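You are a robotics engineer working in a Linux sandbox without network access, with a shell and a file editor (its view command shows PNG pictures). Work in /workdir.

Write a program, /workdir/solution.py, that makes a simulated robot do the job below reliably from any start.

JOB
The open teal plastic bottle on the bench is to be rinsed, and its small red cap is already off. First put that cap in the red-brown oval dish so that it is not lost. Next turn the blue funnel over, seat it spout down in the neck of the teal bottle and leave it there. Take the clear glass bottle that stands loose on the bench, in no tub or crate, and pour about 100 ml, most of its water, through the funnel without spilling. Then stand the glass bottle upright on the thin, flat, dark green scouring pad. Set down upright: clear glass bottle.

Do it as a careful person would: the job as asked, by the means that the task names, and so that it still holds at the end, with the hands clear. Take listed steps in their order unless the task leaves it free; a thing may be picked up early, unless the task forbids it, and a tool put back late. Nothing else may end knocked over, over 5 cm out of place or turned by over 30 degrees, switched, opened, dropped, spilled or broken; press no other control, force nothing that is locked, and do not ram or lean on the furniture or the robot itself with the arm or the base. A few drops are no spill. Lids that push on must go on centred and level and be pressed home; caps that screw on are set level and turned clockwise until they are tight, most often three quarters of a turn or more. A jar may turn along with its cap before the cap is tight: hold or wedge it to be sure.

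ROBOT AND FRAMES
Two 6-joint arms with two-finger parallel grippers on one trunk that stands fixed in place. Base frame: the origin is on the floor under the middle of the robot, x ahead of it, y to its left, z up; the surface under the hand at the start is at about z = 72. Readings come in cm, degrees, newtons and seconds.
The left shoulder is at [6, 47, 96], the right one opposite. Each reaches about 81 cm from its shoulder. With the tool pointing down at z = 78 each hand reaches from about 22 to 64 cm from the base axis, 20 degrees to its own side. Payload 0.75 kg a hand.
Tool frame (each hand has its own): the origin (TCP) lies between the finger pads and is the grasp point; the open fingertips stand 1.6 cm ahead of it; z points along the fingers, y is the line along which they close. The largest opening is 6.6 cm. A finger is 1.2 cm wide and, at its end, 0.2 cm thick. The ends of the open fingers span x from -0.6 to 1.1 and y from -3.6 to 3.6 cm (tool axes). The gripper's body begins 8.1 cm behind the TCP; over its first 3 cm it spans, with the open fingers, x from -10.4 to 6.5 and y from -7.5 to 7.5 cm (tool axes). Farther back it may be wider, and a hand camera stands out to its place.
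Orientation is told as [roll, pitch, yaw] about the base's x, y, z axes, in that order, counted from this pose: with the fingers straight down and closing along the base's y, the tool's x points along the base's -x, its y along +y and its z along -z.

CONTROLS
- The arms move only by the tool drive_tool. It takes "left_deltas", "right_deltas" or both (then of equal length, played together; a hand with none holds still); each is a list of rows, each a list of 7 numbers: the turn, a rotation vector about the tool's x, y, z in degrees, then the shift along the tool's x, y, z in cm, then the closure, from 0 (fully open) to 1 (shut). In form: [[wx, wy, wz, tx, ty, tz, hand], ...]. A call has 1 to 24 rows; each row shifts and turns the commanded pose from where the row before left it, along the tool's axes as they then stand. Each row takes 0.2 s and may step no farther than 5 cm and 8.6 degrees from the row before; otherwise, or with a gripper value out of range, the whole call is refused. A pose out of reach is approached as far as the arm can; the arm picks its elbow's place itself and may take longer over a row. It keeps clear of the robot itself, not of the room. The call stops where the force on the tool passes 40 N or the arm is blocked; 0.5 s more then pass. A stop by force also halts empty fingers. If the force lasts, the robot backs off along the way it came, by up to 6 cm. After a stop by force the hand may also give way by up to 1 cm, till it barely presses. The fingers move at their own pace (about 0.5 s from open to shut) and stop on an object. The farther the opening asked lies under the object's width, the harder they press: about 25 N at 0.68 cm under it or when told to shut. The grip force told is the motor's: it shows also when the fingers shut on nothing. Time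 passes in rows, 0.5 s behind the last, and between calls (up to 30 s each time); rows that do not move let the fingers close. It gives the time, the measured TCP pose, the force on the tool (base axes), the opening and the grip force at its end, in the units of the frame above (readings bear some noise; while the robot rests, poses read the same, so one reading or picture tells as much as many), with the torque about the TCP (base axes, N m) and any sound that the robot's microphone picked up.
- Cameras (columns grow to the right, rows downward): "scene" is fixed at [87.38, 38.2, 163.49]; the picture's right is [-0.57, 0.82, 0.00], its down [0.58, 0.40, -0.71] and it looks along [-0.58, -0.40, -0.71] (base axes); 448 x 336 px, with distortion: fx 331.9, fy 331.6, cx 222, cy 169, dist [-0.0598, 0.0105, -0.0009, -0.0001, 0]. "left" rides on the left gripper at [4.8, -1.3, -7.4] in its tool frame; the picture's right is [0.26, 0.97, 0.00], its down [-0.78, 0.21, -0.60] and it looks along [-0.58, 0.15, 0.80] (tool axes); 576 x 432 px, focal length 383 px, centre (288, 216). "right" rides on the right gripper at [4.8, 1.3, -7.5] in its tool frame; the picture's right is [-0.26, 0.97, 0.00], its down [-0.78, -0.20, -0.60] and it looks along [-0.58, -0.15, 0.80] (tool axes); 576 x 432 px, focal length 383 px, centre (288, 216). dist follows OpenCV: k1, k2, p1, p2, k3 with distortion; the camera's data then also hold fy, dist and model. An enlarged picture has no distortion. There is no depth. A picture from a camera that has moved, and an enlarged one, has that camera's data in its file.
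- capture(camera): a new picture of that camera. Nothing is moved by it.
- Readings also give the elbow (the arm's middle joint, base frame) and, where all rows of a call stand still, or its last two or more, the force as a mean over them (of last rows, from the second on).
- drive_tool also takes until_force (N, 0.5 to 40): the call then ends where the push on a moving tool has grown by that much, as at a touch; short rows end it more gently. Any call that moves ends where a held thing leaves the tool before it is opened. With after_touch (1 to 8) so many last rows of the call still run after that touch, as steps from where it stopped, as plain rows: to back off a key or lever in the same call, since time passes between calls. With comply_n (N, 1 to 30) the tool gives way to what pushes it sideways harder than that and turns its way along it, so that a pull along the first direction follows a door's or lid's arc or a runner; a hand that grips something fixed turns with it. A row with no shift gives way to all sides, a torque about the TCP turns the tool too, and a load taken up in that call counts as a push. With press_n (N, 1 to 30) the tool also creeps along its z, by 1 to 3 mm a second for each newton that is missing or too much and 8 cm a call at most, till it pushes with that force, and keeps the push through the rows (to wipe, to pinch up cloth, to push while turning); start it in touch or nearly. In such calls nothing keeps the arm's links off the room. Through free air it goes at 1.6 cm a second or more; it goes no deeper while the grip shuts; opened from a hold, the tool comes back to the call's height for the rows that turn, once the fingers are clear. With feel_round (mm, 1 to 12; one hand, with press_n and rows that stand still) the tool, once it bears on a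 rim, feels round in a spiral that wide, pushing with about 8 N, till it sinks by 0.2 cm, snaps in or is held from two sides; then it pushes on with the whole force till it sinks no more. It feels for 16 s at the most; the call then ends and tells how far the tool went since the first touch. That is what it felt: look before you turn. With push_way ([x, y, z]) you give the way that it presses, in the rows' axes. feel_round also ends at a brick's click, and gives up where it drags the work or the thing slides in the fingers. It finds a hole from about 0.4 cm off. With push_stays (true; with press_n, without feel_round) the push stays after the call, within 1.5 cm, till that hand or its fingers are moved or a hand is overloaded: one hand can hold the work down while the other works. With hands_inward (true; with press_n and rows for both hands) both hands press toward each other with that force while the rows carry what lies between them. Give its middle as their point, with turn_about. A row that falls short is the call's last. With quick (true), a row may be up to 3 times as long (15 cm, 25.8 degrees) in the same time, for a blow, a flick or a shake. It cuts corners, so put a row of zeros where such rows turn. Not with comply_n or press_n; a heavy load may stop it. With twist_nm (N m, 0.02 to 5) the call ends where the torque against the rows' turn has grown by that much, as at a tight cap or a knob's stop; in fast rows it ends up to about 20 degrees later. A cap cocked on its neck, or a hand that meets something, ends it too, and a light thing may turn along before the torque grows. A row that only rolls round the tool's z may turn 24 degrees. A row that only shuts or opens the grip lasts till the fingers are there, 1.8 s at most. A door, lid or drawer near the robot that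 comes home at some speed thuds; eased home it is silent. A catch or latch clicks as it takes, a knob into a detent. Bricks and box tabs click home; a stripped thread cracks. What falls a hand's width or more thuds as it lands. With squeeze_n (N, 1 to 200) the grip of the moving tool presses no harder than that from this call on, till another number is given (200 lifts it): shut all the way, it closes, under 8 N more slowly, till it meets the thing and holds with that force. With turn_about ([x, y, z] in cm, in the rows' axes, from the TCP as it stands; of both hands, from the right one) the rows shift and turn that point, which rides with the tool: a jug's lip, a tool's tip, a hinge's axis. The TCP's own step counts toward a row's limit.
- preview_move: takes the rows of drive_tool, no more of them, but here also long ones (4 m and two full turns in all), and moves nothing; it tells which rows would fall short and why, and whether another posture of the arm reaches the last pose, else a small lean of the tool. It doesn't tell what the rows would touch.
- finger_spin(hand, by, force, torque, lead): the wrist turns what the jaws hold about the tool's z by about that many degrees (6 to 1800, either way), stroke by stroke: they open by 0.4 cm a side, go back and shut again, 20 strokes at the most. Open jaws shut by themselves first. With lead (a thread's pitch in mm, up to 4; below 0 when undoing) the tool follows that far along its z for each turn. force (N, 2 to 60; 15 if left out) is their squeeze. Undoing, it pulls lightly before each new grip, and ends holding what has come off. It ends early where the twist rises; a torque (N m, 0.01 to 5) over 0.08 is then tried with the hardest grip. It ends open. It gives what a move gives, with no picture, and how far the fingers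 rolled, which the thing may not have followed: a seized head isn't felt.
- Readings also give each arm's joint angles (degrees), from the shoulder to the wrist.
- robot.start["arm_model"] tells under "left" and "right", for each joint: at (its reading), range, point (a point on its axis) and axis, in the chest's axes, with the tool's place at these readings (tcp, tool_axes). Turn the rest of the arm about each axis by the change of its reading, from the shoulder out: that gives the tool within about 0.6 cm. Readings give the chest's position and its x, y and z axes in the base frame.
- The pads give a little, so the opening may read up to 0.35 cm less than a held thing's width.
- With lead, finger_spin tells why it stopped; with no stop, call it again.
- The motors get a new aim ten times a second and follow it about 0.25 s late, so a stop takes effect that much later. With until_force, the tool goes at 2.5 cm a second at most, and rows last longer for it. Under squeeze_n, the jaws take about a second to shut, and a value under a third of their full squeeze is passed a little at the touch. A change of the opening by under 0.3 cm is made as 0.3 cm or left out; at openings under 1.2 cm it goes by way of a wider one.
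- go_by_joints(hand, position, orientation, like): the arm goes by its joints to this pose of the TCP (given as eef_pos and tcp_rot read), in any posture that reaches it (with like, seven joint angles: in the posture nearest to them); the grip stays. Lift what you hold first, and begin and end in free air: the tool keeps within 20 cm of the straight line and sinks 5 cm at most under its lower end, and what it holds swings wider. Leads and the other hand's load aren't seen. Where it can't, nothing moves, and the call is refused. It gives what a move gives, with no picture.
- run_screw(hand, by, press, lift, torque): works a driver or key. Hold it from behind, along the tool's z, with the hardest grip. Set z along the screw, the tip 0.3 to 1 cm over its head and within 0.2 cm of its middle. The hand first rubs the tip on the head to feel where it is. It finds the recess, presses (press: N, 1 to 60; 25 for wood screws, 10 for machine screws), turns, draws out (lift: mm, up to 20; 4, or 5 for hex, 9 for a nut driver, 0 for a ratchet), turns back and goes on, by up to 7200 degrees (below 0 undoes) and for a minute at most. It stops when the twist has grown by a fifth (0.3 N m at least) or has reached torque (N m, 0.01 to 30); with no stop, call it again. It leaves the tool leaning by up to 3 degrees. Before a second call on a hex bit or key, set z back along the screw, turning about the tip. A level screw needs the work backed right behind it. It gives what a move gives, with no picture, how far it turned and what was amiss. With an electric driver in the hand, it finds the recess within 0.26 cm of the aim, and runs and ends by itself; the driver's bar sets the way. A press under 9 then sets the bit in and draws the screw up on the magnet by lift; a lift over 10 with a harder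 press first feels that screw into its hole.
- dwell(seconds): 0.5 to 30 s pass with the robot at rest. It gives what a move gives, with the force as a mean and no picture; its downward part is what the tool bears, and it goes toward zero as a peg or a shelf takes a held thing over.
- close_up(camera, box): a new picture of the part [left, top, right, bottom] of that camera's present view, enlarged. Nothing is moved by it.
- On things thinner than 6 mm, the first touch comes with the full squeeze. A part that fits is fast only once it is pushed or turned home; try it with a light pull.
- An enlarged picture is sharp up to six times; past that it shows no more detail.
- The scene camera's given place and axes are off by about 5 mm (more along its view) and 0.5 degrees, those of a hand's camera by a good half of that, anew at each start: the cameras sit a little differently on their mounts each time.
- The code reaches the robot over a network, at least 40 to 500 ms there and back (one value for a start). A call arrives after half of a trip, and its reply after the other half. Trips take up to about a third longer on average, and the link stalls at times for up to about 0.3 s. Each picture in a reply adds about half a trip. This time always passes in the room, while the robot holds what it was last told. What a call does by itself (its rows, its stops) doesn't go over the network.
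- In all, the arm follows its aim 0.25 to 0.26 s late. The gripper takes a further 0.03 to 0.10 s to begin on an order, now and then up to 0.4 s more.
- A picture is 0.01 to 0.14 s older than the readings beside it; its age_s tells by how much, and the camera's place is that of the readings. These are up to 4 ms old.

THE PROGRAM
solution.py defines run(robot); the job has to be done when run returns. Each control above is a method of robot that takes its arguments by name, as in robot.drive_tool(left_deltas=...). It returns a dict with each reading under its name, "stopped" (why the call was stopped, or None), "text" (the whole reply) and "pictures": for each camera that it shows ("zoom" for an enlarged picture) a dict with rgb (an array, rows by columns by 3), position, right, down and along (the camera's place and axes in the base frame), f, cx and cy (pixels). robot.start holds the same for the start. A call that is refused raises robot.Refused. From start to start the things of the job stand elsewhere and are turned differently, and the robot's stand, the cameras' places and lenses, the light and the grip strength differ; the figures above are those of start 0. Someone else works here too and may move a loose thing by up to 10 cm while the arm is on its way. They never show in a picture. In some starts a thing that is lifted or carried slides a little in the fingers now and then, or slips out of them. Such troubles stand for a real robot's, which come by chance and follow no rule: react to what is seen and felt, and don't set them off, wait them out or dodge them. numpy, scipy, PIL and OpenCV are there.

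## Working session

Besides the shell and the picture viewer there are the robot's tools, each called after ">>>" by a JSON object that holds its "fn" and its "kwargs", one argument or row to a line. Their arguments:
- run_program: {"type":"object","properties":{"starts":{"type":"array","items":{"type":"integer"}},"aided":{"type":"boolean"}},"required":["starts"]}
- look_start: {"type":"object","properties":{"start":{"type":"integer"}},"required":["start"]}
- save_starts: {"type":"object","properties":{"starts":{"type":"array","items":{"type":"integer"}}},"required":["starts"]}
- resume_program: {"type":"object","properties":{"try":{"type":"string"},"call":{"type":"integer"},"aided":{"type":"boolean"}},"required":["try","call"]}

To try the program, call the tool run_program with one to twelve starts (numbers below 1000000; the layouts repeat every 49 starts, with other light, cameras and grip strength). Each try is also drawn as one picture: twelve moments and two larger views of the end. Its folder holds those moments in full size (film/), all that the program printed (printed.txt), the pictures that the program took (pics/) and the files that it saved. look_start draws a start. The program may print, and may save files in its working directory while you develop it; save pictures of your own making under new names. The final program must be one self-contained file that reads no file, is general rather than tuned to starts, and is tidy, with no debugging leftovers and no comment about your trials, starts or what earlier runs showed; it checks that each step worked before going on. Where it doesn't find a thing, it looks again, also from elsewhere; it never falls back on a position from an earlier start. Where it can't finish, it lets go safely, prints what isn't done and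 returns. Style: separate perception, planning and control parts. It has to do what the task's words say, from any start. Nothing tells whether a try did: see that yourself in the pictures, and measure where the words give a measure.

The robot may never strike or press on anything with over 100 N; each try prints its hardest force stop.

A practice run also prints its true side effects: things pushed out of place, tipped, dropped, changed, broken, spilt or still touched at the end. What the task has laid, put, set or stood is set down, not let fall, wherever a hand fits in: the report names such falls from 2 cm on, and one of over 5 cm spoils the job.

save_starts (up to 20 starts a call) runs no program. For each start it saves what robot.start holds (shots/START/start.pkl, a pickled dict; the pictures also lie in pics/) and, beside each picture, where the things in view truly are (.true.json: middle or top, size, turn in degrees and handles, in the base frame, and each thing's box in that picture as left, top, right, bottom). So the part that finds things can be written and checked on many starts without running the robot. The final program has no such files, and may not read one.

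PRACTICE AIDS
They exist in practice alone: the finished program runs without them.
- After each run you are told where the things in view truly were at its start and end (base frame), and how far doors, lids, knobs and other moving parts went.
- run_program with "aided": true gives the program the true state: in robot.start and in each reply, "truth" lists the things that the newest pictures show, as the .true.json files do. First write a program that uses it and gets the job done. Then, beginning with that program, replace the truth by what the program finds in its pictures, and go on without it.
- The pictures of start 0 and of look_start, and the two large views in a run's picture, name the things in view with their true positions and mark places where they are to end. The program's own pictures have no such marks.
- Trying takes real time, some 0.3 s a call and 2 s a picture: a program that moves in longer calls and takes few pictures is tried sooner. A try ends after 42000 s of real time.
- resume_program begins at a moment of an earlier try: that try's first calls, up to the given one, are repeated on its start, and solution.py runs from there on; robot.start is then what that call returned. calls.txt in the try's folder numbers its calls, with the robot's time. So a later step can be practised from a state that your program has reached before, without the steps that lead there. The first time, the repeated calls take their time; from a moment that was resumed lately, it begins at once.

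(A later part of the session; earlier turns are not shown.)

```bash
cd /workdir; cat src/job.py
```

```text
class Job(Station):
    """The four steps, and the handling that they share. A step may be begun anew at any point."""

    TO_POUR = 100.0

    def __init__(self, robot):
        super().__init__(robot)
        self.taken = {}  # how each thing was last seen before it was taken up
        self.put_by = {}  # which arm has left a thing at its goal
        self.insertions = 0  # how often the spout has been lowered towards the neck
        self.gauge, self.water_left, self.water_wanted = Gauge(), None, None

    def close_in(self, arm, thing, grip, stations, leeway):
        """Approach in steps, each aimed by a new picture; returns the last sighting, or None if one is off by `leeway`."""
        T = self.room.poses[thing]
        for k, (station, spread) in enumerate(zip(stations, (5.0, 1.6, 1.0, 1.0))):
            arm.glide(T @ shifted(grip, station), within=0.25 if k else 0.5)
            seen = track(self.hand_view(arm), thing, T, spread, tilt=2.0 if k else 4.0)
            if seen is None or distance(seen.T, T)[0] > leeway:
                return None
            T = seen.T
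        arm.glide(T @ shifted(grip, stations[-1]))
        arm.glide(T @ grip, speed=0.8, stride=1.6)
        return seen

    def pick(self, arm, errand):
        """Take up a thing, with a grip that suits its errand, and lift it."""
        thing = errand.thing
        for attempt in range(5):
            self.inspect(arm, thing)
            chosen = self.go(arm, lambda: self.planner[arm].plan_pick(errand))
            if chosen is None:
                raise Missed(f"there is no way to take the {thing.name} to the {errand.target.name}")
            outside = arm.pose
            seen = self.close_in(arm, thing, *chosen, 7.0 if attempt else 4.0)
            if seen:
                arm.set_opening(0, squeeze_n=errand.squeeze)
                arm.wait(0.4)
                if errand.widths[0] < arm.gap < errand.widths[1]:
                    arm.load, arm.hold, arm.width = thing, centred(inverse(arm.pose) @ seen.T), arm.gap
                    self.taken[thing] = seen
                    self.standing.remove(thing)
                    arm.shift(7 * UP, speed=0.6)
                    return
                arm.set_opening(Arm.OPENING)
            arm.glide(outside, within=1.0)
            if attempt:
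                errand = errand._replace(grips=[(cost + 4 * (distance(grip, chosen[0])[1] < 25), grip, stations)
                                                for cost, grip, stations in errand.grips])
        raise Failed(f"the {thing.name} could not be picked up")

    def check_hold(self, arm, errand):
        """Look at the load, and if it has slid too far for its errand, stand it down to be taken anew."""
        self.look_at_load(arm)
        if arm.grip_height > errand.highest:
            self.put_back(arm)
            raise Missed(f"the {errand.thing.name} has slid in the fingers")

    def fetch(self, errand):
        """Get a thing into a hand that can bring it to its goal; returns that arm."""
        takers = [getattr(self, side) for side in errand.sides]
        for _ in range(4):
            for arm in self.other:
                self.rest(arm)
            holder = next((arm for arm in self.other if arm.load), None)
            if holder:
                self.check_hold(holder, errand)
            if holder in takers and self.planner[holder].plan_carry(errand):
                return holder
            plans = {arm: None if holder else self.planner[arm].plan_pick(errand) for arm in takers}
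            costs = {arm: plans[arm].cost + 3 * rank for rank, arm in enumerate(takers) if plans[arm]}
            if costs:
                self.pick(min(costs, key=costs.get), errand)
            else:
                self.hand_over(errand, holder, takers)
        raise Failed(f"the {errand.thing.name} cannot be brought to the {errand.target.name}")

    def hand_over(self, errand, holder, takers):
        """Stand a thing that no hand can bring to its goal from where it is on a free spot from where one can."""
        for play, place, giver in product((3.0, 0.0), self.room.free_spots(errand.thing), [holder] if holder else self.other):
            move = errand._replace(grips=errand.grips + errand.far_grips, ways=setting_ways(0), skip=[],
                                   goal=apply(inverse(self.room.poses[errand.target]), place))
            plan = self.planner[giver].plan_carry(move) if holder else self.planner[giver].plan_pick(move)
            landings = place + ring(0, play, count=4 if play else 1)
            if plan and any(all(self.planner[taker].finding(errand.thing, landing).plan_pick(errand) for landing in landings)
                            for taker in takers):
                if not holder:
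                    self.pick(giver, move)
                return self.set_down(giver, place)
        if not holder:
            self.hunt(errand.thing)
        self.room.slack = min(self.room.slack + 0.7, 1.4)
        raise Missed(f"there is no way to bring the {errand.thing.name} to the {errand.target.name}")

    def carry(self, arm, errand):
        """Carry the load to the start of the best of its ways; returns that way's label."""
        self.rest(self.other[arm])
        label = self.go(arm, lambda: self.planner[arm].plan_carry(errand), speed=2.0)
        if label is None:
            raise Missed(f"the way to the {errand.target.name} is blocked")
        self.check_hold(arm, errand)
        return label

    def line_up(self, arm, errand, support):
        """Carry the load to its goal, and have the other hand measure how it lies there; returns the way's label and the offset.

        The target is to be seen with this `support` if it can."""
        tried = []
        for attempt in range(6):
            place = apply(self.room.poses[errand.target], errand.goal)
            label = self.carry(arm, errand)
            self.observe(arm, errand, tried)
            offset = self.relate(arm, errand, support=support if attempt < 3 else 0.0)
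            if offset is None:
                self.find_anew(errand.target, self.other[arm])
            elif np.linalg.norm(apply(self.room.poses[errand.target], errand.goal) - place) < 6:
                return label, offset
        raise Failed(f"the {arm.load.name} cannot be lined up with the {errand.target.name}")

    def let_go(self, arm, *widths):
        """Open the fingers through these widths."""
        self.room.put(arm.load, arm.pose @ arm.hold, 1.0)
        self.put_by[arm.load], arm.load = arm, None
        arm.set_opening(*widths)

    def back_away(self, arm):
        arm.shift(-9 * unit(arm.pose[:3, 2] * [1, 1, 0]), speed=1.0)

    def loose_again(self, thing, doubt=8.0):
        """Reckon with a thing on the bench, somewhere below where it last was."""
        self.room.riders.pop(BOTTLE if thing is FUNNEL else None, None)
        self.room.put(thing, pose(np.eye(3), [*self.room.place(thing)[:2], BENCH]), doubt)
        self.standing.append(thing)
        del self.put_by[thing]

    def set_down(self, arm, place):
        """Stand the load at a place on the bench or, if there is no way there, on a free spot."""
        thing, planner = arm.load, self.planner[arm]
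        self.rest(self.other[arm])
        _, T = self.look_at_load(arm)
        if lean(T) > 10 or np.linalg.norm((T[:3, 3] - place) * [1, 1, 0.15]) > 3:
            for place in (place, *self.room.free_spots(thing)):
                if self.go(arm, lambda: planner.choose(planner.placings(place, setting_ways(0))), speed=2.0) is not None:
                    break
            else:
                raise Failed(f"there is no safe place for the {thing.name}")
            _, T = self.look_at_load(arm)
        arm.sink(pose(turn_onto(T[:3, 2], UP) @ T[:3, :3], place - 4 * UP) @ inverse(arm.hold), rise=False)
        self.let_go(arm, *np.linspace(arm.gap + 0.4, Arm.OPENING, 4))
        self.loose_again(thing, 2.0)
        arm.shift(-9 * arm.pose[:3, 2], speed=1.0)

    def put_back(self, arm):
        """Stand the load, if there is one, where it was taken from."""
        if arm.load:
            self.set_down(arm, np.r_[self.taken[arm.load].T[:2, 3], BENCH])

    def cap_into_dish(self):
        """Set the cap down on the floor of the dish, and see that it is there."""
        if CAP not in self.put_by:
            if CAP in self.standing:
                self.inspect(self.left, DISH)
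            arm = self.fetch(CAP_TO_DISH)
            rest = self.carry(arm, CAP_TO_DISH)
            dish = track(self.hand_view(arm, past_load=True), DISH, self.room.poses[DISH], 3.0)
            if dish is None or distance(dish.T, self.room.poses[DISH])[0] > 4:
                self.inspect(arm, DISH)
                raise Missed("the dish is not where it was")
            arm.glide(shifted(rest, dish.T[:3, 3] + 3 * UP) @ inverse(arm.hold), within=0.4)
            arm.glide(shifted(rest, dish.T[:3, 3]) @ inverse(arm.hold), speed=0.8, within=0.4)
            self.let_go(arm, 4.2, 5.0)
            arm.shift(10 * UP)
            arm.set_opening(Arm.OPENING)
        arm, tried = self.put_by[CAP], []
        for _ in range(4):
            view = self.hand_view(arm)
            dish = track(view, DISH, self.room.poses[DISH], 3.0)
            if dish and cap_in_dish(view, dish.T):
                return
            self.aim(arm, [self.room.place(DISH)], 24, 100, [DISH], tried)
        self.loose_again(CAP)
        raise Missed("the cap cannot be seen in the dish")

    def centre_spout(self, arm, untouched):
        """Bring the funnel upright and its tip over the neck; returns the offset that is left.

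        `untouched` is a sighting of the teal bottle from before, against which any tilt of it shows."""
        straighten = np.eye(3)
        for _ in range(6):
            tip, neck = apply(arm.pose @ arm.hold, TIP), apply(self.room.poses[BOTTLE], NECK)
            arm.glide(pose(straighten, neck + 3.5 * UP - straighten @ tip) @ arm.pose, speed=0.8, within=0.15)
            offset = self.relate(arm, FUNNEL_TO_NECK)
            if offset is None:
                break
            funnel, bottle = offset.pairs[0]
            if all(s.view.hand and s.support > 0.7 for s in (untouched, bottle)) and lean(inverse(untouched.T) @ bottle.T) > 2.7:
                arm.shift(5 * UP, speed=0.8)
                self.put_back(arm)
                raise Missed("the teal bottle has been touched")
            straighten = turn_onto(-funnel.T[:3, 2], bottle.T[:3, 2])
            if np.hypot(*offset.vector[:2]) < 0.5 and lean(straighten) < 5:
                return offset
        raise Missed("the funnel's spout is not over the neck")

    def insert_spout(self, arm, untouched):
        """Lower the spout into the neck. One view alone tells depth too poorly for that, so others are added as needed."""
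        observer, offset = self.other[arm], self.centre_spout(arm, untouched)
        tried = [observer.pose]

        def with_new_view():
            return self.relate(arm, FUNNEL_TO_NECK, [seen.view for seen, _ in offset.pairs]) or offset

        while len(tried) < 4 and (parallax(offset) < 30 or len(tried) <= self.insertions):
            if not self.observe(arm, FUNNEL_TO_NECK, tried, 18):
                break
            offset = with_new_view()
        if len(tried) > 1 and self.visit(observer, [(0, tried[:1], True)]):
            offset = with_new_view()
        above, (funnel, bottle) = arm.pose, offset.pairs[0]
        self.insertions += 1
        arm.glide(shifted(above, offset.vector + 2.8 * UP), speed=0.5, within=0.15)
        sunk = arm.sink(shifted(above, offset.vector + 0.2 * UP)) < 0.8
        went = (arm.pose - above)[:3, 3]
        if not (sunk and self.seen_again(FUNNEL, funnel, 0.85, went) and self.seen_again(BOTTLE, bottle, 1.5)):
            arm.glide(shifted(above, 2 * UP), speed=0.6, within=1.0)
            if self.insertions % 2 == 0:
                self.put_back(arm)
            raise Missed("the funnel's spout has not gone into the neck")

    def seat_funnel(self):
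        """Turn the funnel over and let it slide into the neck between the opening fingers, and see that it sits there."""
        if FUNNEL not in self.put_by:
            arm = self.fetch(FUNNEL_TO_NECK)
            _, offset = self.line_up(arm, FUNNEL_TO_NECK, 0.8)
            self.insert_spout(arm, offset.pairs[0][1])
            self.let_go(arm, *np.arange(arm.gap + 0.4, 4.8, 0.35))
            arm.shift(-1.5 * UP, speed=0.5)
            arm.set_opening(*np.linspace(5.0, Arm.OPENING, 5))
            self.back_away(arm)
        self.room.seat(FUNNEL, BOTTLE, SEAT)
        self.rest(self.put_by[FUNNEL])
        observer, tried = self.other[self.put_by[FUNNEL]], []
        for _ in range(3):
            found = self.measure(observer, (FUNNEL, self.room.poses[FUNNEL], TIP), (BOTTLE, self.room.poses[BOTTLE], NECK))
            if found and np.hypot(*found.vector[:2]) < 1.5 and found.vector[2] > 2.0:
                return
            self.aim(observer, [self.room.place(FUNNEL), self.room.place(FUNNEL) - 16 * UP], 35, 60, [BOTTLE, FUNNEL], tried)
        self.loose_again(FUNNEL)
        raise Missed("the funnel cannot be seen in the neck")

    def tip(self, yaw, tilt, roll=0.0, within=1.0):
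        """Tip the glass bottle over the funnel to a true tilt."""
        arm, back = self.right, turn([1, 0, 0], self.gauge.misread)
        as_read = shifted(tipped(yaw, tilt), self.room.place(FUNNEL)) @ pose(back, GLASS_GRIP - back @ GLASS_GRIP)
        arm.glide(rolled(as_read, roll) @ inverse(arm.hold), within=within, stride=8)

    def tip_back(self, yaw):
        for tilt in (76, 60, 30, 0):
            if tilt < lean(self.right.pose @ self.right.hold):
                self.tip(yaw, tilt)

    def watch_glass(self, yaw):
        """Look at the tipped glass bottle. If it has slid too far for pouring, stand it down to be taken anew."""
        look = self.look_at_load(self.right)
        if self.right.grip_height > GLASS_TO_FUNNEL.highest:
            self.tip_back(yaw)
            self.put_back(self.right)
            raise Missed("the glass bottle has slid in the fingers")
        return look

    def measure_filling(self, yaw):
        """Tip the glass bottle as far as it goes without pouring, reading its water on the way."""
        looks = []
        for tilt in (38, 46, 54, 62, 68, 74, 78):
            self.tip(yaw, tilt)
            self.right.wait(1.0)
            looks.append(self.watch_glass(yaw))
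        self.water_left = self.gauge.calibrate(self.taken[GLASS], looks, 95, 200)
        if self.water_left is None:
            self.tip_back(yaw)
            raise Missed("the water in the glass bottle cannot be made out")
        self.water_wanted = max(self.water_left - self.TO_POUR, 8.0)

    def read_water(self, yaw, before):
        """The millilitres left, by two views that agree or else by three; None if the water line cannot be seen."""
        readings = []
        for tilt, roll in ((79, -25), (82, -25), (81, -14)):
            self.tip(yaw, tilt, roll)
            self.right.wait(2.0)
            left = self.gauge.read(*self.watch_glass(yaw), max(0.4 * before - 18, 4), before + 12)
            readings += [left] if left else []
            if len(readings) > 1 and np.ptp(readings) < 7:
                break
        return min(np.median(readings), before) if readings else None

    def pour_round(self, yaw, peak):
        """Tip the glass bottle to a peak and back, and see what is left; where that cannot be seen, it is estimated."""
        before = self.water_left
        self.tip(yaw, 84, within=0.4)
        self.tip(yaw, peak)
        self.water_left -= max(0.6 * (before - self.water_wanted), 8)
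        self.right.wait(np.clip((before - self.water_wanted) / 25, 0.6, 2.5))
        self.tip(yaw, 78)
        self.water_left = self.read_water(yaw, before) or self.water_left

    def pour(self):
        """Pour in rounds: a marble in the neck shuts the mouth when the bottle is tipped far, till it is tipped back."""
        self.find_anew(BOTTLE)
        yaw, offset = self.line_up(self.fetch(GLASS_TO_FUNNEL), GLASS_TO_FUNNEL, 0.45)
        _, funnel = offset.pairs[0]
        self.tip(yaw, 20)
        if self.water_left is None:
            self.measure_filling(yaw)
        else:
            for tilt in (50, 75):
                self.tip(yaw, tilt)
                self.watch_glass(yaw)
        peak = pouring_tilt(self.water_wanted + 42)
        while self.water_left > self.water_wanted + 5 and peak < 104 and self.seen_again(FUNNEL, funnel, 1.6):
            before = self.water_left
            self.pour_round(yaw, peak)
            stuck = before - self.water_left < 0.3 * (before - self.water_wanted)
            peak += np.clip((self.water_left - self.water_wanted) / 30, 0.3, 1.2) + 0.7 * stuck
        self.tip_back(yaw)
        if self.water_left > self.water_wanted + 12:
            raise Missed("too little water has come out")
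        print(f"About {self.TO_POUR + self.water_wanted - self.water_left:.0f} ml are poured.")

    def lower_onto_pad(self, arm, errand):
        """Bring the glass bottle upright over the pad, measure once more from close above it, and go down till it stands."""
        rest, offset = self.line_up(arm, errand, 0.7)
        rest, tried = pose(righting(offset), FOOT) @ rest, [self.other[arm].pose]

        def at(height):
            return shifted(rest, apply(self.room.poses[PAD], PAD_TOP) + height * UP) @ inverse(arm.hold)

        rise = arm.kin.burden(arm.q, GLASS.mass) < EASY_LIFT - 0.5
        arm.glide(at(4.0), within=0.4, rise=rise)
        self.look_at_load(arm)
        while not self.relate(arm, errand, support=0.6 if len(tried) < 3 else 0.0):
            if len(tried) == 3:
                raise Missed("the pad cannot be made out under the glass bottle")
            self.observe(arm, errand, tried)
        arm.glide(at(2.0), speed=0.6, within=0.4, rise=rise)
        arm.sink(at(-4.0), rise=False)

    def stand_glass(self):
        """Stand the glass bottle on the pad, and see that it is well within its edges."""
        if GLASS not in self.put_by:
            self.find_anew(BOTTLE)
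            errand = GLASS_TO_PAD._replace(ways=standing_ways(self.room.poses[PAD][:3, 0]))
            arm = self.fetch(errand)
            self.lower_onto_pad(arm, errand)
            self.let_go(arm, 5.4, 5.8, 6.2, Arm.OPENING)
            self.back_away(arm)
        arm, tried = self.put_by[GLASS], []
        for observer in (self.other[arm], arm, self.other[arm], arm):
            if tried:
                self.rest(self.other[observer])
                self.aim(observer, [self.room.place(PAD), self.room.place(PAD) + 6 * UP], 30, 75, [GLASS, PAD], tried)
            tried.append(observer.pose)
            found = self.measure(observer, (GLASS, self.room.poses[GLASS], FOOT), (PAD, self.room.poses[PAD], PAD_TOP))
            if found and np.all(np.abs(found.vector @ found.pairs[0][1].T[:3, :2]) < (3.8, 2.2)):
                self.rest(self.other[arm])
                self.rest(arm)
                return
        self.loose_again(GLASS)
        raise Missed("the glass bottle cannot be seen standing on the pad")

    def recover(self, trouble):
        """Get the hand whose move went wrong into free air, with the glass bottle upright."""
        arm = trouble.arm
        if isinstance(trouble, Dropped):
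            thing = arm.load
            self.let_go(arm, Arm.OPENING)
            self.loose_again(thing)
        if arm.load is None:
            arm.set_opening(Arm.OPENING)
            arm.shift(-8 * arm.pose[:3, 2], speed=1.0)
        else:
            right = turn_onto((arm.pose @ arm.hold)[:3, 2], UP) if arm.load is GLASS else np.eye(3)
            arm.glide(pose(right @ arm.pose[:3, :3], arm.pose[:3, 3] + 6 * UP), within=1.0)

    def attempt(self, action, *arguments):
        """Do something, and begin it anew after a mishap; True once it has worked."""
        for _ in range(7):
            try:
                action(*arguments)
                return True
            except Stopped as trouble:
                print(f"The {trouble.arm.side} arm stopped: {trouble}.")
                with suppress(Stopped, self.robot.Refused):
                    self.recover(trouble)
            except (Missed, self.robot.Refused, ValueError, cv2.error) as trouble:
                print(f"Trying again: {trouble}.")
            except Failed as trouble:
                print(f"Giving up: {trouble}.")
                break
        return False


def run(robot):
    job = Job(robot)
    steps = [(job.survey, "find the things"), (job.cap_into_dish, "put the cap in the dish"),
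             (job.seat_funnel, "seat the funnel in the teal bottle"), (job.pour, "pour 100 ml through the funnel"),
             (job.stand_glass, "stand the glass bottle on the pad")]
    while steps and job.attempt(steps[0][0]):
        steps.pop(0)
    for arm in (job.left, job.right):
        job.attempt(job.put_back, arm)
    print("Not done: " + "; ".join(what for _, what in steps) + "." if steps else "The job is done.")
```

```bash
cd /workdir && cat src/plan.py src/ways.py
```

```text
# ========================================================================================================================
# Planning
# ========================================================================================================================

TALL = BENCH + 36.0  # no other gear on the bench stands higher
EASY_LIFT, HARD_LIFT = 10.8, 12.0  # N m on a shoulder: up to the first it surely rises, past the second it may stall
STAND = np.array([17.0, 83.0])  # front and top of the robot's own stand
HAND_BALLS = np.array([(0, 0, -10.5, 3.0), (0, 4.8, -9.8, 2.7), (0, -4.8, -9.8, 2.7), (4.4, 0, -8.6, 2.2),
                       (-4.5, 0, -10.8, 2.5), (-8.2, 0, -10.4, 2.6), (0, 0, -14.5, 3.6), (0, 0, -19, 3.8)])
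FINGER_BALLS = np.array([(0.4, 0.1, 0.6, 0.9), (0.5, 0.7, -2.2, 1.5), (0.6, 1.2, -5.5, 2.1)])


class Kinematics:
    """Closed-form kinematics of one arm: waist, shoulder, elbow and a roll-pitch-roll wrist."""

    JOINTS = [0, 1, 3, 4, 5, 6]

    def __init__(self, model, chest):
        T, points, axes = np.eye(4), [], []
        for j in self.JOINTS:
            point, axis = np.array(model["point"][j]), model["axis"][j]
            points.append(apply(T, point))
            axes.append(T[:3, :3] @ axis)
            R = turn(axis, -model["at"][j])
            T = T @ pose(R, point - R @ point)
        self.shoulder = points[1] + chest
        self.upper = points[2] - points[1]
        self.fore = np.linalg.norm(points[4] - points[2])
        self.hand = np.linalg.norm(apply(T, model["tcp"]) - points[4])
        self.sign = np.sign([axis[np.argmax(np.abs(axis))] for axis in axes])
        self.limits = np.array(model["range"])[self.JOINTS]

    def frames(self, q):
        """Elbow, wrist, and the tool's position and axes, for joint angles of shape (..., 6)."""
        q = np.moveaxis(np.asarray(q, float) * self.sign, -1, 0)
        R = about_z(q[0]) @ about_y(q[1])
        elbow = self.shoulder + R @ self.upper
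        R = R @ about_y(q[2])
        wrist = elbow + self.fore * R[..., 2]
        R = R @ about_z(q[3]) @ about_y(q[4]) @ about_z(q[5])
        return elbow, wrist, wrist + self.hand * R[..., 2], R

    def forward(self, q):
        _, _, tcp, R = self.frames(q)
        return pose(R, tcp)

    def burden(self, q, load):
        """The torque (N m) that the arm's own weight and a load (kg) put on the shoulder."""
        elbow, wrist, tcp, _ = self.frames(q)
        lever = sum(mass * (point - self.shoulder) for mass, point in ((0.96, elbow), (1.01, wrist), (0.41 + load, tcp)))
        return 0.0981 * np.sum(lever * about_z(np.asarray(q, float)[..., 0] * self.sign[0])[..., 0], -1)

    def solutions(self, T, margin=2.0):
        """The joint angles (none, one or two sets) that put the tool at T."""
        x, y, h = T[:3, 3] - self.hand * T[:3, 2] - self.shoulder
        upper, span = np.linalg.norm(self.upper), np.sqrt(x * x + y * y + h * h)
        if not 8.0 < span < upper + self.fore - 0.8:
            return []
        lean = np.degrees(np.arctan2(self.upper[0], self.upper[2]))
        rise = np.degrees(np.arccos((upper ** 2 + span ** 2 - self.fore ** 2) / (2 * upper * span)))
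        bend = np.degrees(np.arccos((span ** 2 - upper ** 2 - self.fore ** 2) / (2 * upper * self.fore)))
        waist = np.degrees(np.arctan2(y, x))
        shoulder = np.degrees(np.arctan2(np.hypot(x, y), h)) - rise - lean
        elbow = bend + lean
        W = (about_z(waist) @ about_y(shoulder + elbow)).T @ T[:3, :3]
        roll = np.degrees(np.arctan2(W[1, 2], W[0, 2]))
        pitch = np.degrees(np.arccos(np.clip(W[2, 2], -1, 1)))
        spin = np.degrees(np.arctan2(W[2, 1], -W[2, 0]))
        found = []
        for wrist in ((roll, pitch, spin), (roll + 180, -pitch, spin + 180)):
            q = wrap(np.array((waist, shoulder, elbow) + wrist) * self.sign)
            if np.all(q > self.limits[:, 0] + margin) and np.all(q < self.limits[:, 1] - margin):
                found.append(q)
        return found

    def nearest(self, T, like, margin=2.0):
        found = self.solutions(T, margin)
        return min(found, key=lambda q: np.abs(q - like).sum()) if found else None


def moved_balls(T, balls):
    return np.c_[apply(T, balls[:, :3]), balls[:, 3]]


class Room:
    """Where the things are believed to be, and which parts of the bench are taken by other gear."""

    STEP = 2.0
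    CELLS = bench_grid((0, 110), (-90, 90), STEP)
    REACH = bench_grid((16, 77), (-58, 56), 1.0).reshape(-1, 3)

    def __init__(self):
        self.poses, self.doubts = {}, {}
        self.riders = {}  # for a thing: the thing that sits on it, and its pose there
        self.slack = 0.0  # cm taken off the things' generous balls where there is no way otherwise
        self.set_clutter(np.ones(self.CELLS.shape[:2], np.uint8))

    def set_clutter(self, taken):
        self.free = np.minimum(cv2.distanceTransform(1 - taken, cv2.DIST_L2, 5), 50) * self.STEP

    def put(self, thing, T, doubt):
        self.poses[thing], self.doubts[thing] = T, doubt
        if thing in self.riders:
            rider, seat = self.riders[thing]
            self.put(rider, T @ seat, doubt)

    def seat(self, rider, base, seat):
        self.riders[base] = rider, seat
        self.put(base, self.poses[base], 1.5)

    def shift(self, thing, by, doubt):
        """Move a thing, with what it sits on or carries."""
        base = next((base for base, (rider, _) in self.riders.items() if rider is thing), thing)
        self.put(base, shifted(self.poses[base], by), doubt)

    def place(self, thing):
        return self.poses[thing][:3, 3]

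    def haunts(self, thing):
        """The places on the bench where a thing may be by now."""
        if thing not in self.poses:
            return self.REACH
        return self.REACH[np.linalg.norm(self.REACH - self.place(thing), axis=1) < 14 + self.doubts[thing]]

    def free_spots(self, thing):
        """Places between the two arms where a thing could stand well clear of all else, the best first."""
        spots, balls = bench_grid((28, 60), (-24, 25), 4.0).reshape(-1, 3), self.balls([thing])
        clear = np.minimum((cdist(spots[:, :2], balls[:, :2]) - balls[:, 3]).min(1), self.clutter_gap(spots) - 5)
        merit = np.minimum(clear, 14) - np.linalg.norm(spots - [44, 0, BENCH], axis=1) / 5
        return [spots[k] for k in np.argsort(-merit)[:20] if clear[k] > 8]

    def note(self, thing, seen):
        """Take a sighting of a thing on the bench into account, if it is the best so far or the thing has been moved."""
        T = pose(turn_onto(seen.T[:3, 2], UP) @ seen.T[:3, :3], [*seen.T[:2, 3], BENCH])
        moved = thing in self.poses and distance(T, self.poses[thing])[0] > 1.6 * (seen.doubt + self.doubts[thing])
        if moved or seen.doubt <= self.doubts.get(thing, np.inf):
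            self.put(thing, T, seen.doubt)

    def balls(self, skip=()):
        balls = [moved_balls(T, thing.balls) for thing, T in self.poses.items() if thing not in skip]
        return np.vstack([np.zeros((0, 4)), *balls]) - [0, 0, 0, self.slack]

    def clutter_gap(self, points):
        index = np.moveaxis((points[..., :2] - self.CELLS[0, 0, :2]) / self.STEP, -1, 0)
        return np.hypot(map_coordinates(self.free, index, order=1, mode="nearest"), np.maximum(points[..., 2] - TALL, 0))


def arm_balls(arm, q, loaded=True):
    """Balls round the arm, its hand and its load, for a table of joint angles: centres and radii."""
    fingers = FINGER_BALLS + [0, arm.gap / 2, 0, 0]
    balls = [HAND_BALLS, fingers, fingers * [1, -1, 1, 1]]
    if loaded and arm.load:
        balls.append(moved_balls(arm.hold, arm.load.balls))
    balls = np.vstack(balls)
    elbow, wrist, tcp, R = arm.kin.frames(q)
    links = [elbow + share * (wrist - elbow) for share in np.linspace(0, 0.84, 6)]
    centres = np.concatenate([np.stack(links, 1), tcp[:, None] + balls[:, :3] @ np.swapaxes(R, 1, 2)], 1)
    return centres, np.r_[np.full(len(links), 4.0), balls[:, 3]]


def rest_poses(arm):
    return [pose(tool_axes(0, 90), arm.kin.shoulder + [ahead, 0, 22]) for ahead in (22, 28)]


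Plan = namedtuple("Plan", "cost path line label")  # the path leads to the first posture of the line


class Planner:
    """Chooses postures and paths for one arm among the things, the clutter and the other arm."""

    WANTED = np.array([4.0, 4.0, 2.0, 3.0, 7.0])  # cm from: things, other arm, bench, stand, clutter
    NEEDED = np.array([0.2, 1.0, -1.0, 0.0, -1.0])

    def __init__(self, arm, other, room):
        self.arm, self.other, self.room, self.kin = arm, other, room, arm.kin

    def _other_balls(self, ahead=True):
        """Balls round the other arm; with `ahead`, also round its load and along the line that it is about to follow."""
        centres, radii = arm_balls(self.other, np.vstack([self.other.q, *self.other.ahead * ahead]), ahead)
        return np.c_[centres.reshape(-1, 3), np.tile(radii, len(centres))]

    def gaps(self, q, skip=()):
        """The least clearance from each kind of obstacle over a table of joint angles."""
        centres, radii = arm_balls(self.arm, np.atleast_2d(q))
        x, z = centres[..., 0], centres[..., 2]
        found = []
        for balls in (self.room.balls((*skip, self.arm.load, self.other.load)), self._other_balls()):
            apart = cdist(centres.reshape(-1, 3), balls[:, :3]) - balls[:, 3]
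            found.append(apart.min(1, initial=50.0).reshape(x.shape))
        found += [z - BENCH, np.hypot(np.maximum(x - STAND[0], 0), np.maximum(z - STAND[1], 0)), self.room.clutter_gap(centres)]
        return np.array([(gap - radii).min() for gap in found])

    def hidden(self, eye, points, skip):
        """The share of the points that things or the other arm hide from an eye."""
        balls = np.vstack([self.room.balls((*skip, self.other.load)), self._other_balls(False)])
        ways = points - eye
        along = np.clip((balls[:, :3] - eye) @ ways.T / np.sum(ways ** 2, 1), 0, 0.9)
        miss = np.linalg.norm(eye + along[..., None] * ways - balls[:, None, :3], axis=-1)
        return np.mean(np.any(miss < balls[:, 3:], 0))

    def _joint_line(self, first, poses):
        """The postures that follow these poses from a first one without a jump, or None."""
        line = [first]
        for T in poses:
            q = self.kin.nearest(T, line[-1])
            if q is None or np.abs(q - line[-1]).max() > 22:
                return None
            line.append(q)
        return np.array(line)

    def _strain(self, line, fine, lifted):
        """A cost for a joint near its limit, a full stretch, a heavy lift and, in fine work, a straight wrist."""
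        room = np.minimum(line - self.kin.limits[:, 0], self.kin.limits[:, 1] - line).min()
        return (3 * ramp(room, 15, 3) ** 2 + 6 * ramp(line[:, 2].min(), 65, 35) ** 2
                + 5 * max(self.kin.burden(line, lifted).max() - EASY_LIFT, 0) ** 2
                + fine * 5 * ramp(np.abs(line[:, 4]).min(), 28, 5) ** 2)

    def lines(self, options, skip, fine, lifted):
        """For options (cost, key poses, label): the feasible ones as (cost, joint line, label), best first."""
        found = []
        for cost, keys, label in options:
            starts = self.kin.solutions(keys[0])
            if not starts or not self.kin.solutions(keys[-1]):
                continue
            poses = [T for a, b in zip(keys, keys[1:]) for T in straight(a, b, 2.0)]
            for line in filter(lambda line: line is not None, (self._joint_line(q, poses) for q in starts)):
                gaps = self.gaps(line, skip)
                if np.all(gaps > self.NEEDED):
                    crowding = 10 * np.sum(ramp(gaps, self.WANTED, self.NEEDED) ** 2)
                    travel = np.abs(line[0] - self.arm.q).sum() / 200 + 0.5 * (line[0, 4] * self.arm.q[4] < 0)
                    found.append((cost + crowding + travel + self._strain(line, fine, lifted), line, label))
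        return sorted(found, key=lambda a: a[0])

    def _exits(self, q, waist):
        """This posture, others above it and drawn back from it, and one swung round to this angle of the waist."""
        T = self.kin.forward(q)
        back = unit((self.kin.shoulder - T[:3, 3]) * [1, 1, 0])
        ways = [rise * UP + pull for rise in (0, 6, 12, 20, 28, 36) for pull in (0 * back, 10 * back, 20 * back, -8 * T[:3, 2])]
        postures = [self.kin.nearest(shifted(T, way), q) for way in ways[1:]]
        return [q, np.r_[waist, q[1:]]] + [a for a in postures if a is not None and abs(a[0] - q[0]) < 50]

    def _leg(self, a, b, least, upright):
        """Whether the straight way between two postures keeps the clearances, and the load upright and light enough."""
        q = np.linspace(a, b, 3 + int(np.abs(b - a).max() / 2.5))
        if upright < 180 and (self.kin.frames(q)[3] @ self.arm.hold[:3, 2])[:, 2].min() < np.cos(np.radians(upright)):
            return False
        if self.arm.load and b[1] < a[1] - 1:
            burdens = self.kin.burden(np.vstack([self.arm.q, q]), self.arm.load.mass)
            if burdens.max() > max(burdens[0] + 0.2, HARD_LIFT):
                return False
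        return np.all(self.gaps(q[::5]) >= least) and np.all(self.gaps(q) >= least)

    def route(self, goal, care, upright):
        """Joint waypoints to a posture, or None.

        `care` is the share of the wanted clearance that is kept, and `upright` how far the load may lean on the way."""
        start, wanted = self.arm.q, self.NEEDED + care * (self.WANTED - self.NEEDED)
        at_start, at_goal = (np.minimum(self.gaps(q) - 0.4, wanted) for q in (start, goal))
        outs = [q for q in self._exits(start, goal[0]) if self._leg(start, q, at_start, upright)]
        ins = [q for q in self._exits(goal, start[0]) if self._leg(q, goal, at_goal, upright)]
        paths = [np.array([start, a, b, goal]) for a in outs for b in ins]
        paths.sort(key=lambda path: np.linalg.norm(np.diff(path, axis=0) * [1, 1, 1, 0.4, 0.4, 0.2], axis=1).sum())
        for least in (wanted, np.minimum(at_start, at_goal)):
            for path in paths:
                if self._leg(path[1], path[2], least, upright):
                    return path[1:]
        return None

    def choose(self, options, skip=(), fine=True, lifted=0.0, then=None):
        """A plan for the best option that can be reached from here, or None.

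        `lifted` is the mass that has to be raised along an option, and `then` plans what is to follow it."""
        weighed, viable = [], []
        for cost, line, label in self.lines(options, skip, fine, lifted):
            if len(weighed) < 12 and all(np.abs(line[0] - q).max() > 18 for q in weighed):
                weighed.append(line[0])
                sequel = then(line[-1], label) if then else Plan(0.0, None, None, None)
                viable += [(cost + sequel.cost, line, label)] if sequel else []
        leans = (30, 50) if self.arm.load is GLASS else (180,)
        for concession, (care, upright) in enumerate(product((1.0, 0.4), leans)):
            for cost, line, label in sorted(viable, key=lambda a: a[0]):
                path = self.route(line[0], care, upright)
                if path is not None:
                    return Plan(cost + 2 * concession, path, line, label)
        return None

    def holding(self, thing, grip, q):
        """A planner for this arm as it would be at q, with a thing in this grip."""
        arm = copy(self.arm)
        arm.q, arm.load, arm.hold = q, thing, centred(inverse(grip))
        return Planner(arm, self.other, self.room)

    def finding(self, thing, place):
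        """A planner for this arm as it would be with both hands empty and at rest, and a thing standing at a place."""
        arms, room = [copy(self.arm), copy(self.other)], copy(self.room)
        for arm in arms:
            arm.q, arm.ahead, arm.load, arm.gap = arm.kin.solutions(rest_poses(arm)[0])[0], [], None, arm.OPENING
        room.poses = {**room.poses, thing: pose(np.eye(3), place)}
        return Planner(*arms, room)

    def placings(self, place, ways):
        """Options that take the load along these ways about a place."""
        return [(cost, [shifted(T, place) @ inverse(self.arm.hold) for T in keys], label) for cost, keys, label in ways]

    def pickings(self, thing, grips):
        """Options that take up a thing by these grips."""
        T = self.room.poses[thing]
        return [(cost, [T @ shifted(grip, stations[0]), T @ grip, shifted(T @ grip, 7 * UP)], (grip, stations))
                for cost, grip, stations in grips]

    def plan_carry(self, errand):
        """A plan to bring the load to the start of one of the errand's ways."""
        options = self.placings(apply(self.room.poses[errand.target], errand.goal), errand.ways)
        return self.choose(options, errand.skip, lifted=errand.lifted)

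    def plan_pick(self, errand):
        """A plan to take up the errand's thing such that it can then be brought to its goal."""
        def then(q, label):
            return self.holding(errand.thing, label[0], q).plan_carry(errand)

        return self.choose(self.pickings(errand.thing, errand.grips), [errand.thing], lifted=errand.thing.mass, then=then)

    def viewpoints(self, points, best_range, best_dip, skip=()):
        """Options that aim the hand's camera at the middle of some points."""
        past_fingers = unit([0.4, -0.3, 1] if self.arm.load else [0, -0.22, 1])
        for azimuth, steeper, farther in product(range(-120, 121, 15), (0, 15, -15, -30), (0, 6, 12, 20, 30)):
            R = tool_axes(azimuth, best_dip + steeper)
            T = pose(R, np.mean(points, 0) - R @ apply(self.arm.mount, (best_range + farther) * past_fingers))
            if self.kin.solutions(T):
                blocked = self.hidden(apply(T, self.arm.mount[:3, 3]), np.array(points), skip)
                yield 15 * blocked + farther / 5 + abs(steeper) / 15, [T], T
TIP, NECK, MOUTH, LABEL, FOOT, PAD_TOP = np.outer([FUNNEL.height, BOTTLE.height, GLASS.height, 5.0, 0, PAD.height], UP)
SEAT = pose(about_y(180.0), 33.25 * UP)  # the seated funnel in the teal bottle's frame
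GLASS_GRIP = 7.8 * UP
OUTFLOW = MOUTH + [0, 0.17, 0]  # the glass bottle pours while its water stands above this point


def cap_grips():
    """Grips are (cost, the tool's pose in the thing's frame, stations on the way in)."""
    return [(abs(90 - dip) / 30, pose(R, 2.55 * UP), [-back * R[:, 2] for back in (10, 5)])
            for azimuth, dip in product(range(-180, 180, 15), (90, 75, 60, 48, 105, 120)) for R in [tool_axes(azimuth, dip)]]


def funnel_grips(dips, height):
    """Grips on the spout. From a nearly level one a roll of the wrist turns the funnel over; a steeper one reaches farther."""
    return [(dip / 10, pose(R, height * UP), [-back * R[:, 2] for back in (12, 8, 4.5, 2)])
            for azimuth, dip in product(range(-180, 180, 10), dips) for R in [tool_axes(azimuth, dip)]]


def glass_grips():
    """Grips just above the label, from which the hand's camera sees the water."""
    return [(abs(dip - 20) / 5, pose(tool_axes(azimuth, dip), GLASS_GRIP + 0.7 * ahead), np.outer((-13, -8.5, -4.5), ahead))
            for azimuth, dip in product(range(-180, 180, 10), (20, 25)) for ahead in [about_z(azimuth)[:, 0]]]


def centred(hold):
    """A round thing's pose in the tool's frame once the fingers have shut on it, with the hand on its -x side."""
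    axis = unit(hold[:3, 2] * [1, 0, 1])
    return pose(np.c_[np.cross([0, 1, 0], axis), [0, 1, 0], axis], hold[:3, 3] * [1, 0, 1])


def setting_ways(height):
    """Ways are (cost, the load's key poses about its goal, label)."""
    return [(0, [shifted(T, 9 * UP), T], T) for yaw in range(0, 360, 12) for T in [pose(about_z(yaw), height * UP)]]


def funnel_ways():
    """Spout down into the neck, and the hand back from there."""
    over = [pose(about_z(yaw) @ about_y(180.0), TIP) for yaw in range(0, 360, 8)]
    return [(0, [shifted(T, 7 * UP), shifted(T, -UP), shifted(T, -UP - 9 * T[:3, 0])], T) for T in over]


def pouring_ways():
    """From upright to the full tilt, and to the pose in which the water is read."""
    return [(0, [tipped(yaw, tilt) for tilt in (0, 35, 70, 85, 100)] + [rolled(tipped(yaw, 80), -25)], yaw)
            for yaw in range(-90, 120, 10)]


def standing_ways(lengthwise):
    """In the middle of the pad or, where the hand has no room there, towards one of its ends.

    They slope down and away from the robot, so that the shoulder need not rise on them."""
    return [(5 * abs(end), [shifted(T, 9 * UP - 6 * T[:3, 0]), shifted(T, 4 * UP), T, shifted(T, -9 * T[:3, 0])], T)
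            for yaw, end in product(range(0, 360, 10), (0, 1, -1)) for T in [pose(about_z(yaw), 2.4 * end * lengthwise)]]


def tipped(yaw, tilt):
    """The glass bottle's pose about the middle of the funnel's rim, tipped to its left by `tilt` degrees."""
    R = about_z(yaw) @ turn([1, 0, 0], -tilt)
    if tilt < 70:
        return pose(R, apply(tipped(yaw, 70), GLASS_GRIP) + 9 * ramp(tilt, 70, 0) * UP - R @ GLASS_GRIP)
    mouth = about_z(yaw) @ [0, -2.0, np.interp(tilt, (70, 80, 90), (7.5, 5.4, 4.4))]
    return pose(R, mouth - R @ MOUTH)


def rolled(T, degrees):
    """The glass bottle rolled about its axis, which shows its underside to the hand's camera, with the wrist left in place."""
    return shifted(T, abs(degrees) * (0.34 * UP - 0.07 * T[:3, 0])) @ pose(about_z(degrees), FOOT)


def pouring_tilt(volume):
    """The tilt at which the glass bottle pours till this many millilitres are left."""
    tilts = np.arange(101.0, 80.0, -0.5)
    ups = [turn([1, 0, 0], -tilt)[2] for tilt in tilts]
    return np.interp(volume, [water_volume(up, up @ OUTFLOW) for up in ups], tilts)


# A thing, the hands that may take it, its grips and how high up it may come to be held; the finger gaps that mean it is held
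# and the squeeze for it; the point on it that goes to a goal on a target, the ways about that goal and the things that it may
# touch there; the mass that has to be raised on those ways, and further grips that serve only to fetch it nearer.
Errand = namedtuple("Errand", "thing sides grips highest widths squeeze point target goal ways skip lifted far_grips",
                    defaults=[0.0, []])
CAP_TO_DISH = Errand(CAP, ("left", "right"), cap_grips(), np.inf, (3.0, 3.9), 12, FOOT, DISH, FOOT, setting_ways(0.9), [DISH])
FUNNEL_TO_NECK = Errand(FUNNEL, ("left", "right"), funnel_grips((6, 10), 8.7), 9.5, (1.0, 2.4), 200,
                        TIP, BOTTLE, NECK, funnel_ways(), [BOTTLE], far_grips=funnel_grips((22,), 10.2))
GLASS_TO_FUNNEL = Errand(GLASS, ("right",), glass_grips(), 9.8, (4.8, 6.0), 200,
                         LABEL, FUNNEL, FOOT, pouring_ways(), [], GLASS.mass)
GLASS_TO_PAD = Errand(GLASS, ("right", "left"), glass_grips(), 12.0, (4.8, 6.0), 200, FOOT, PAD, PAD_TOP, None, [PAD])
```

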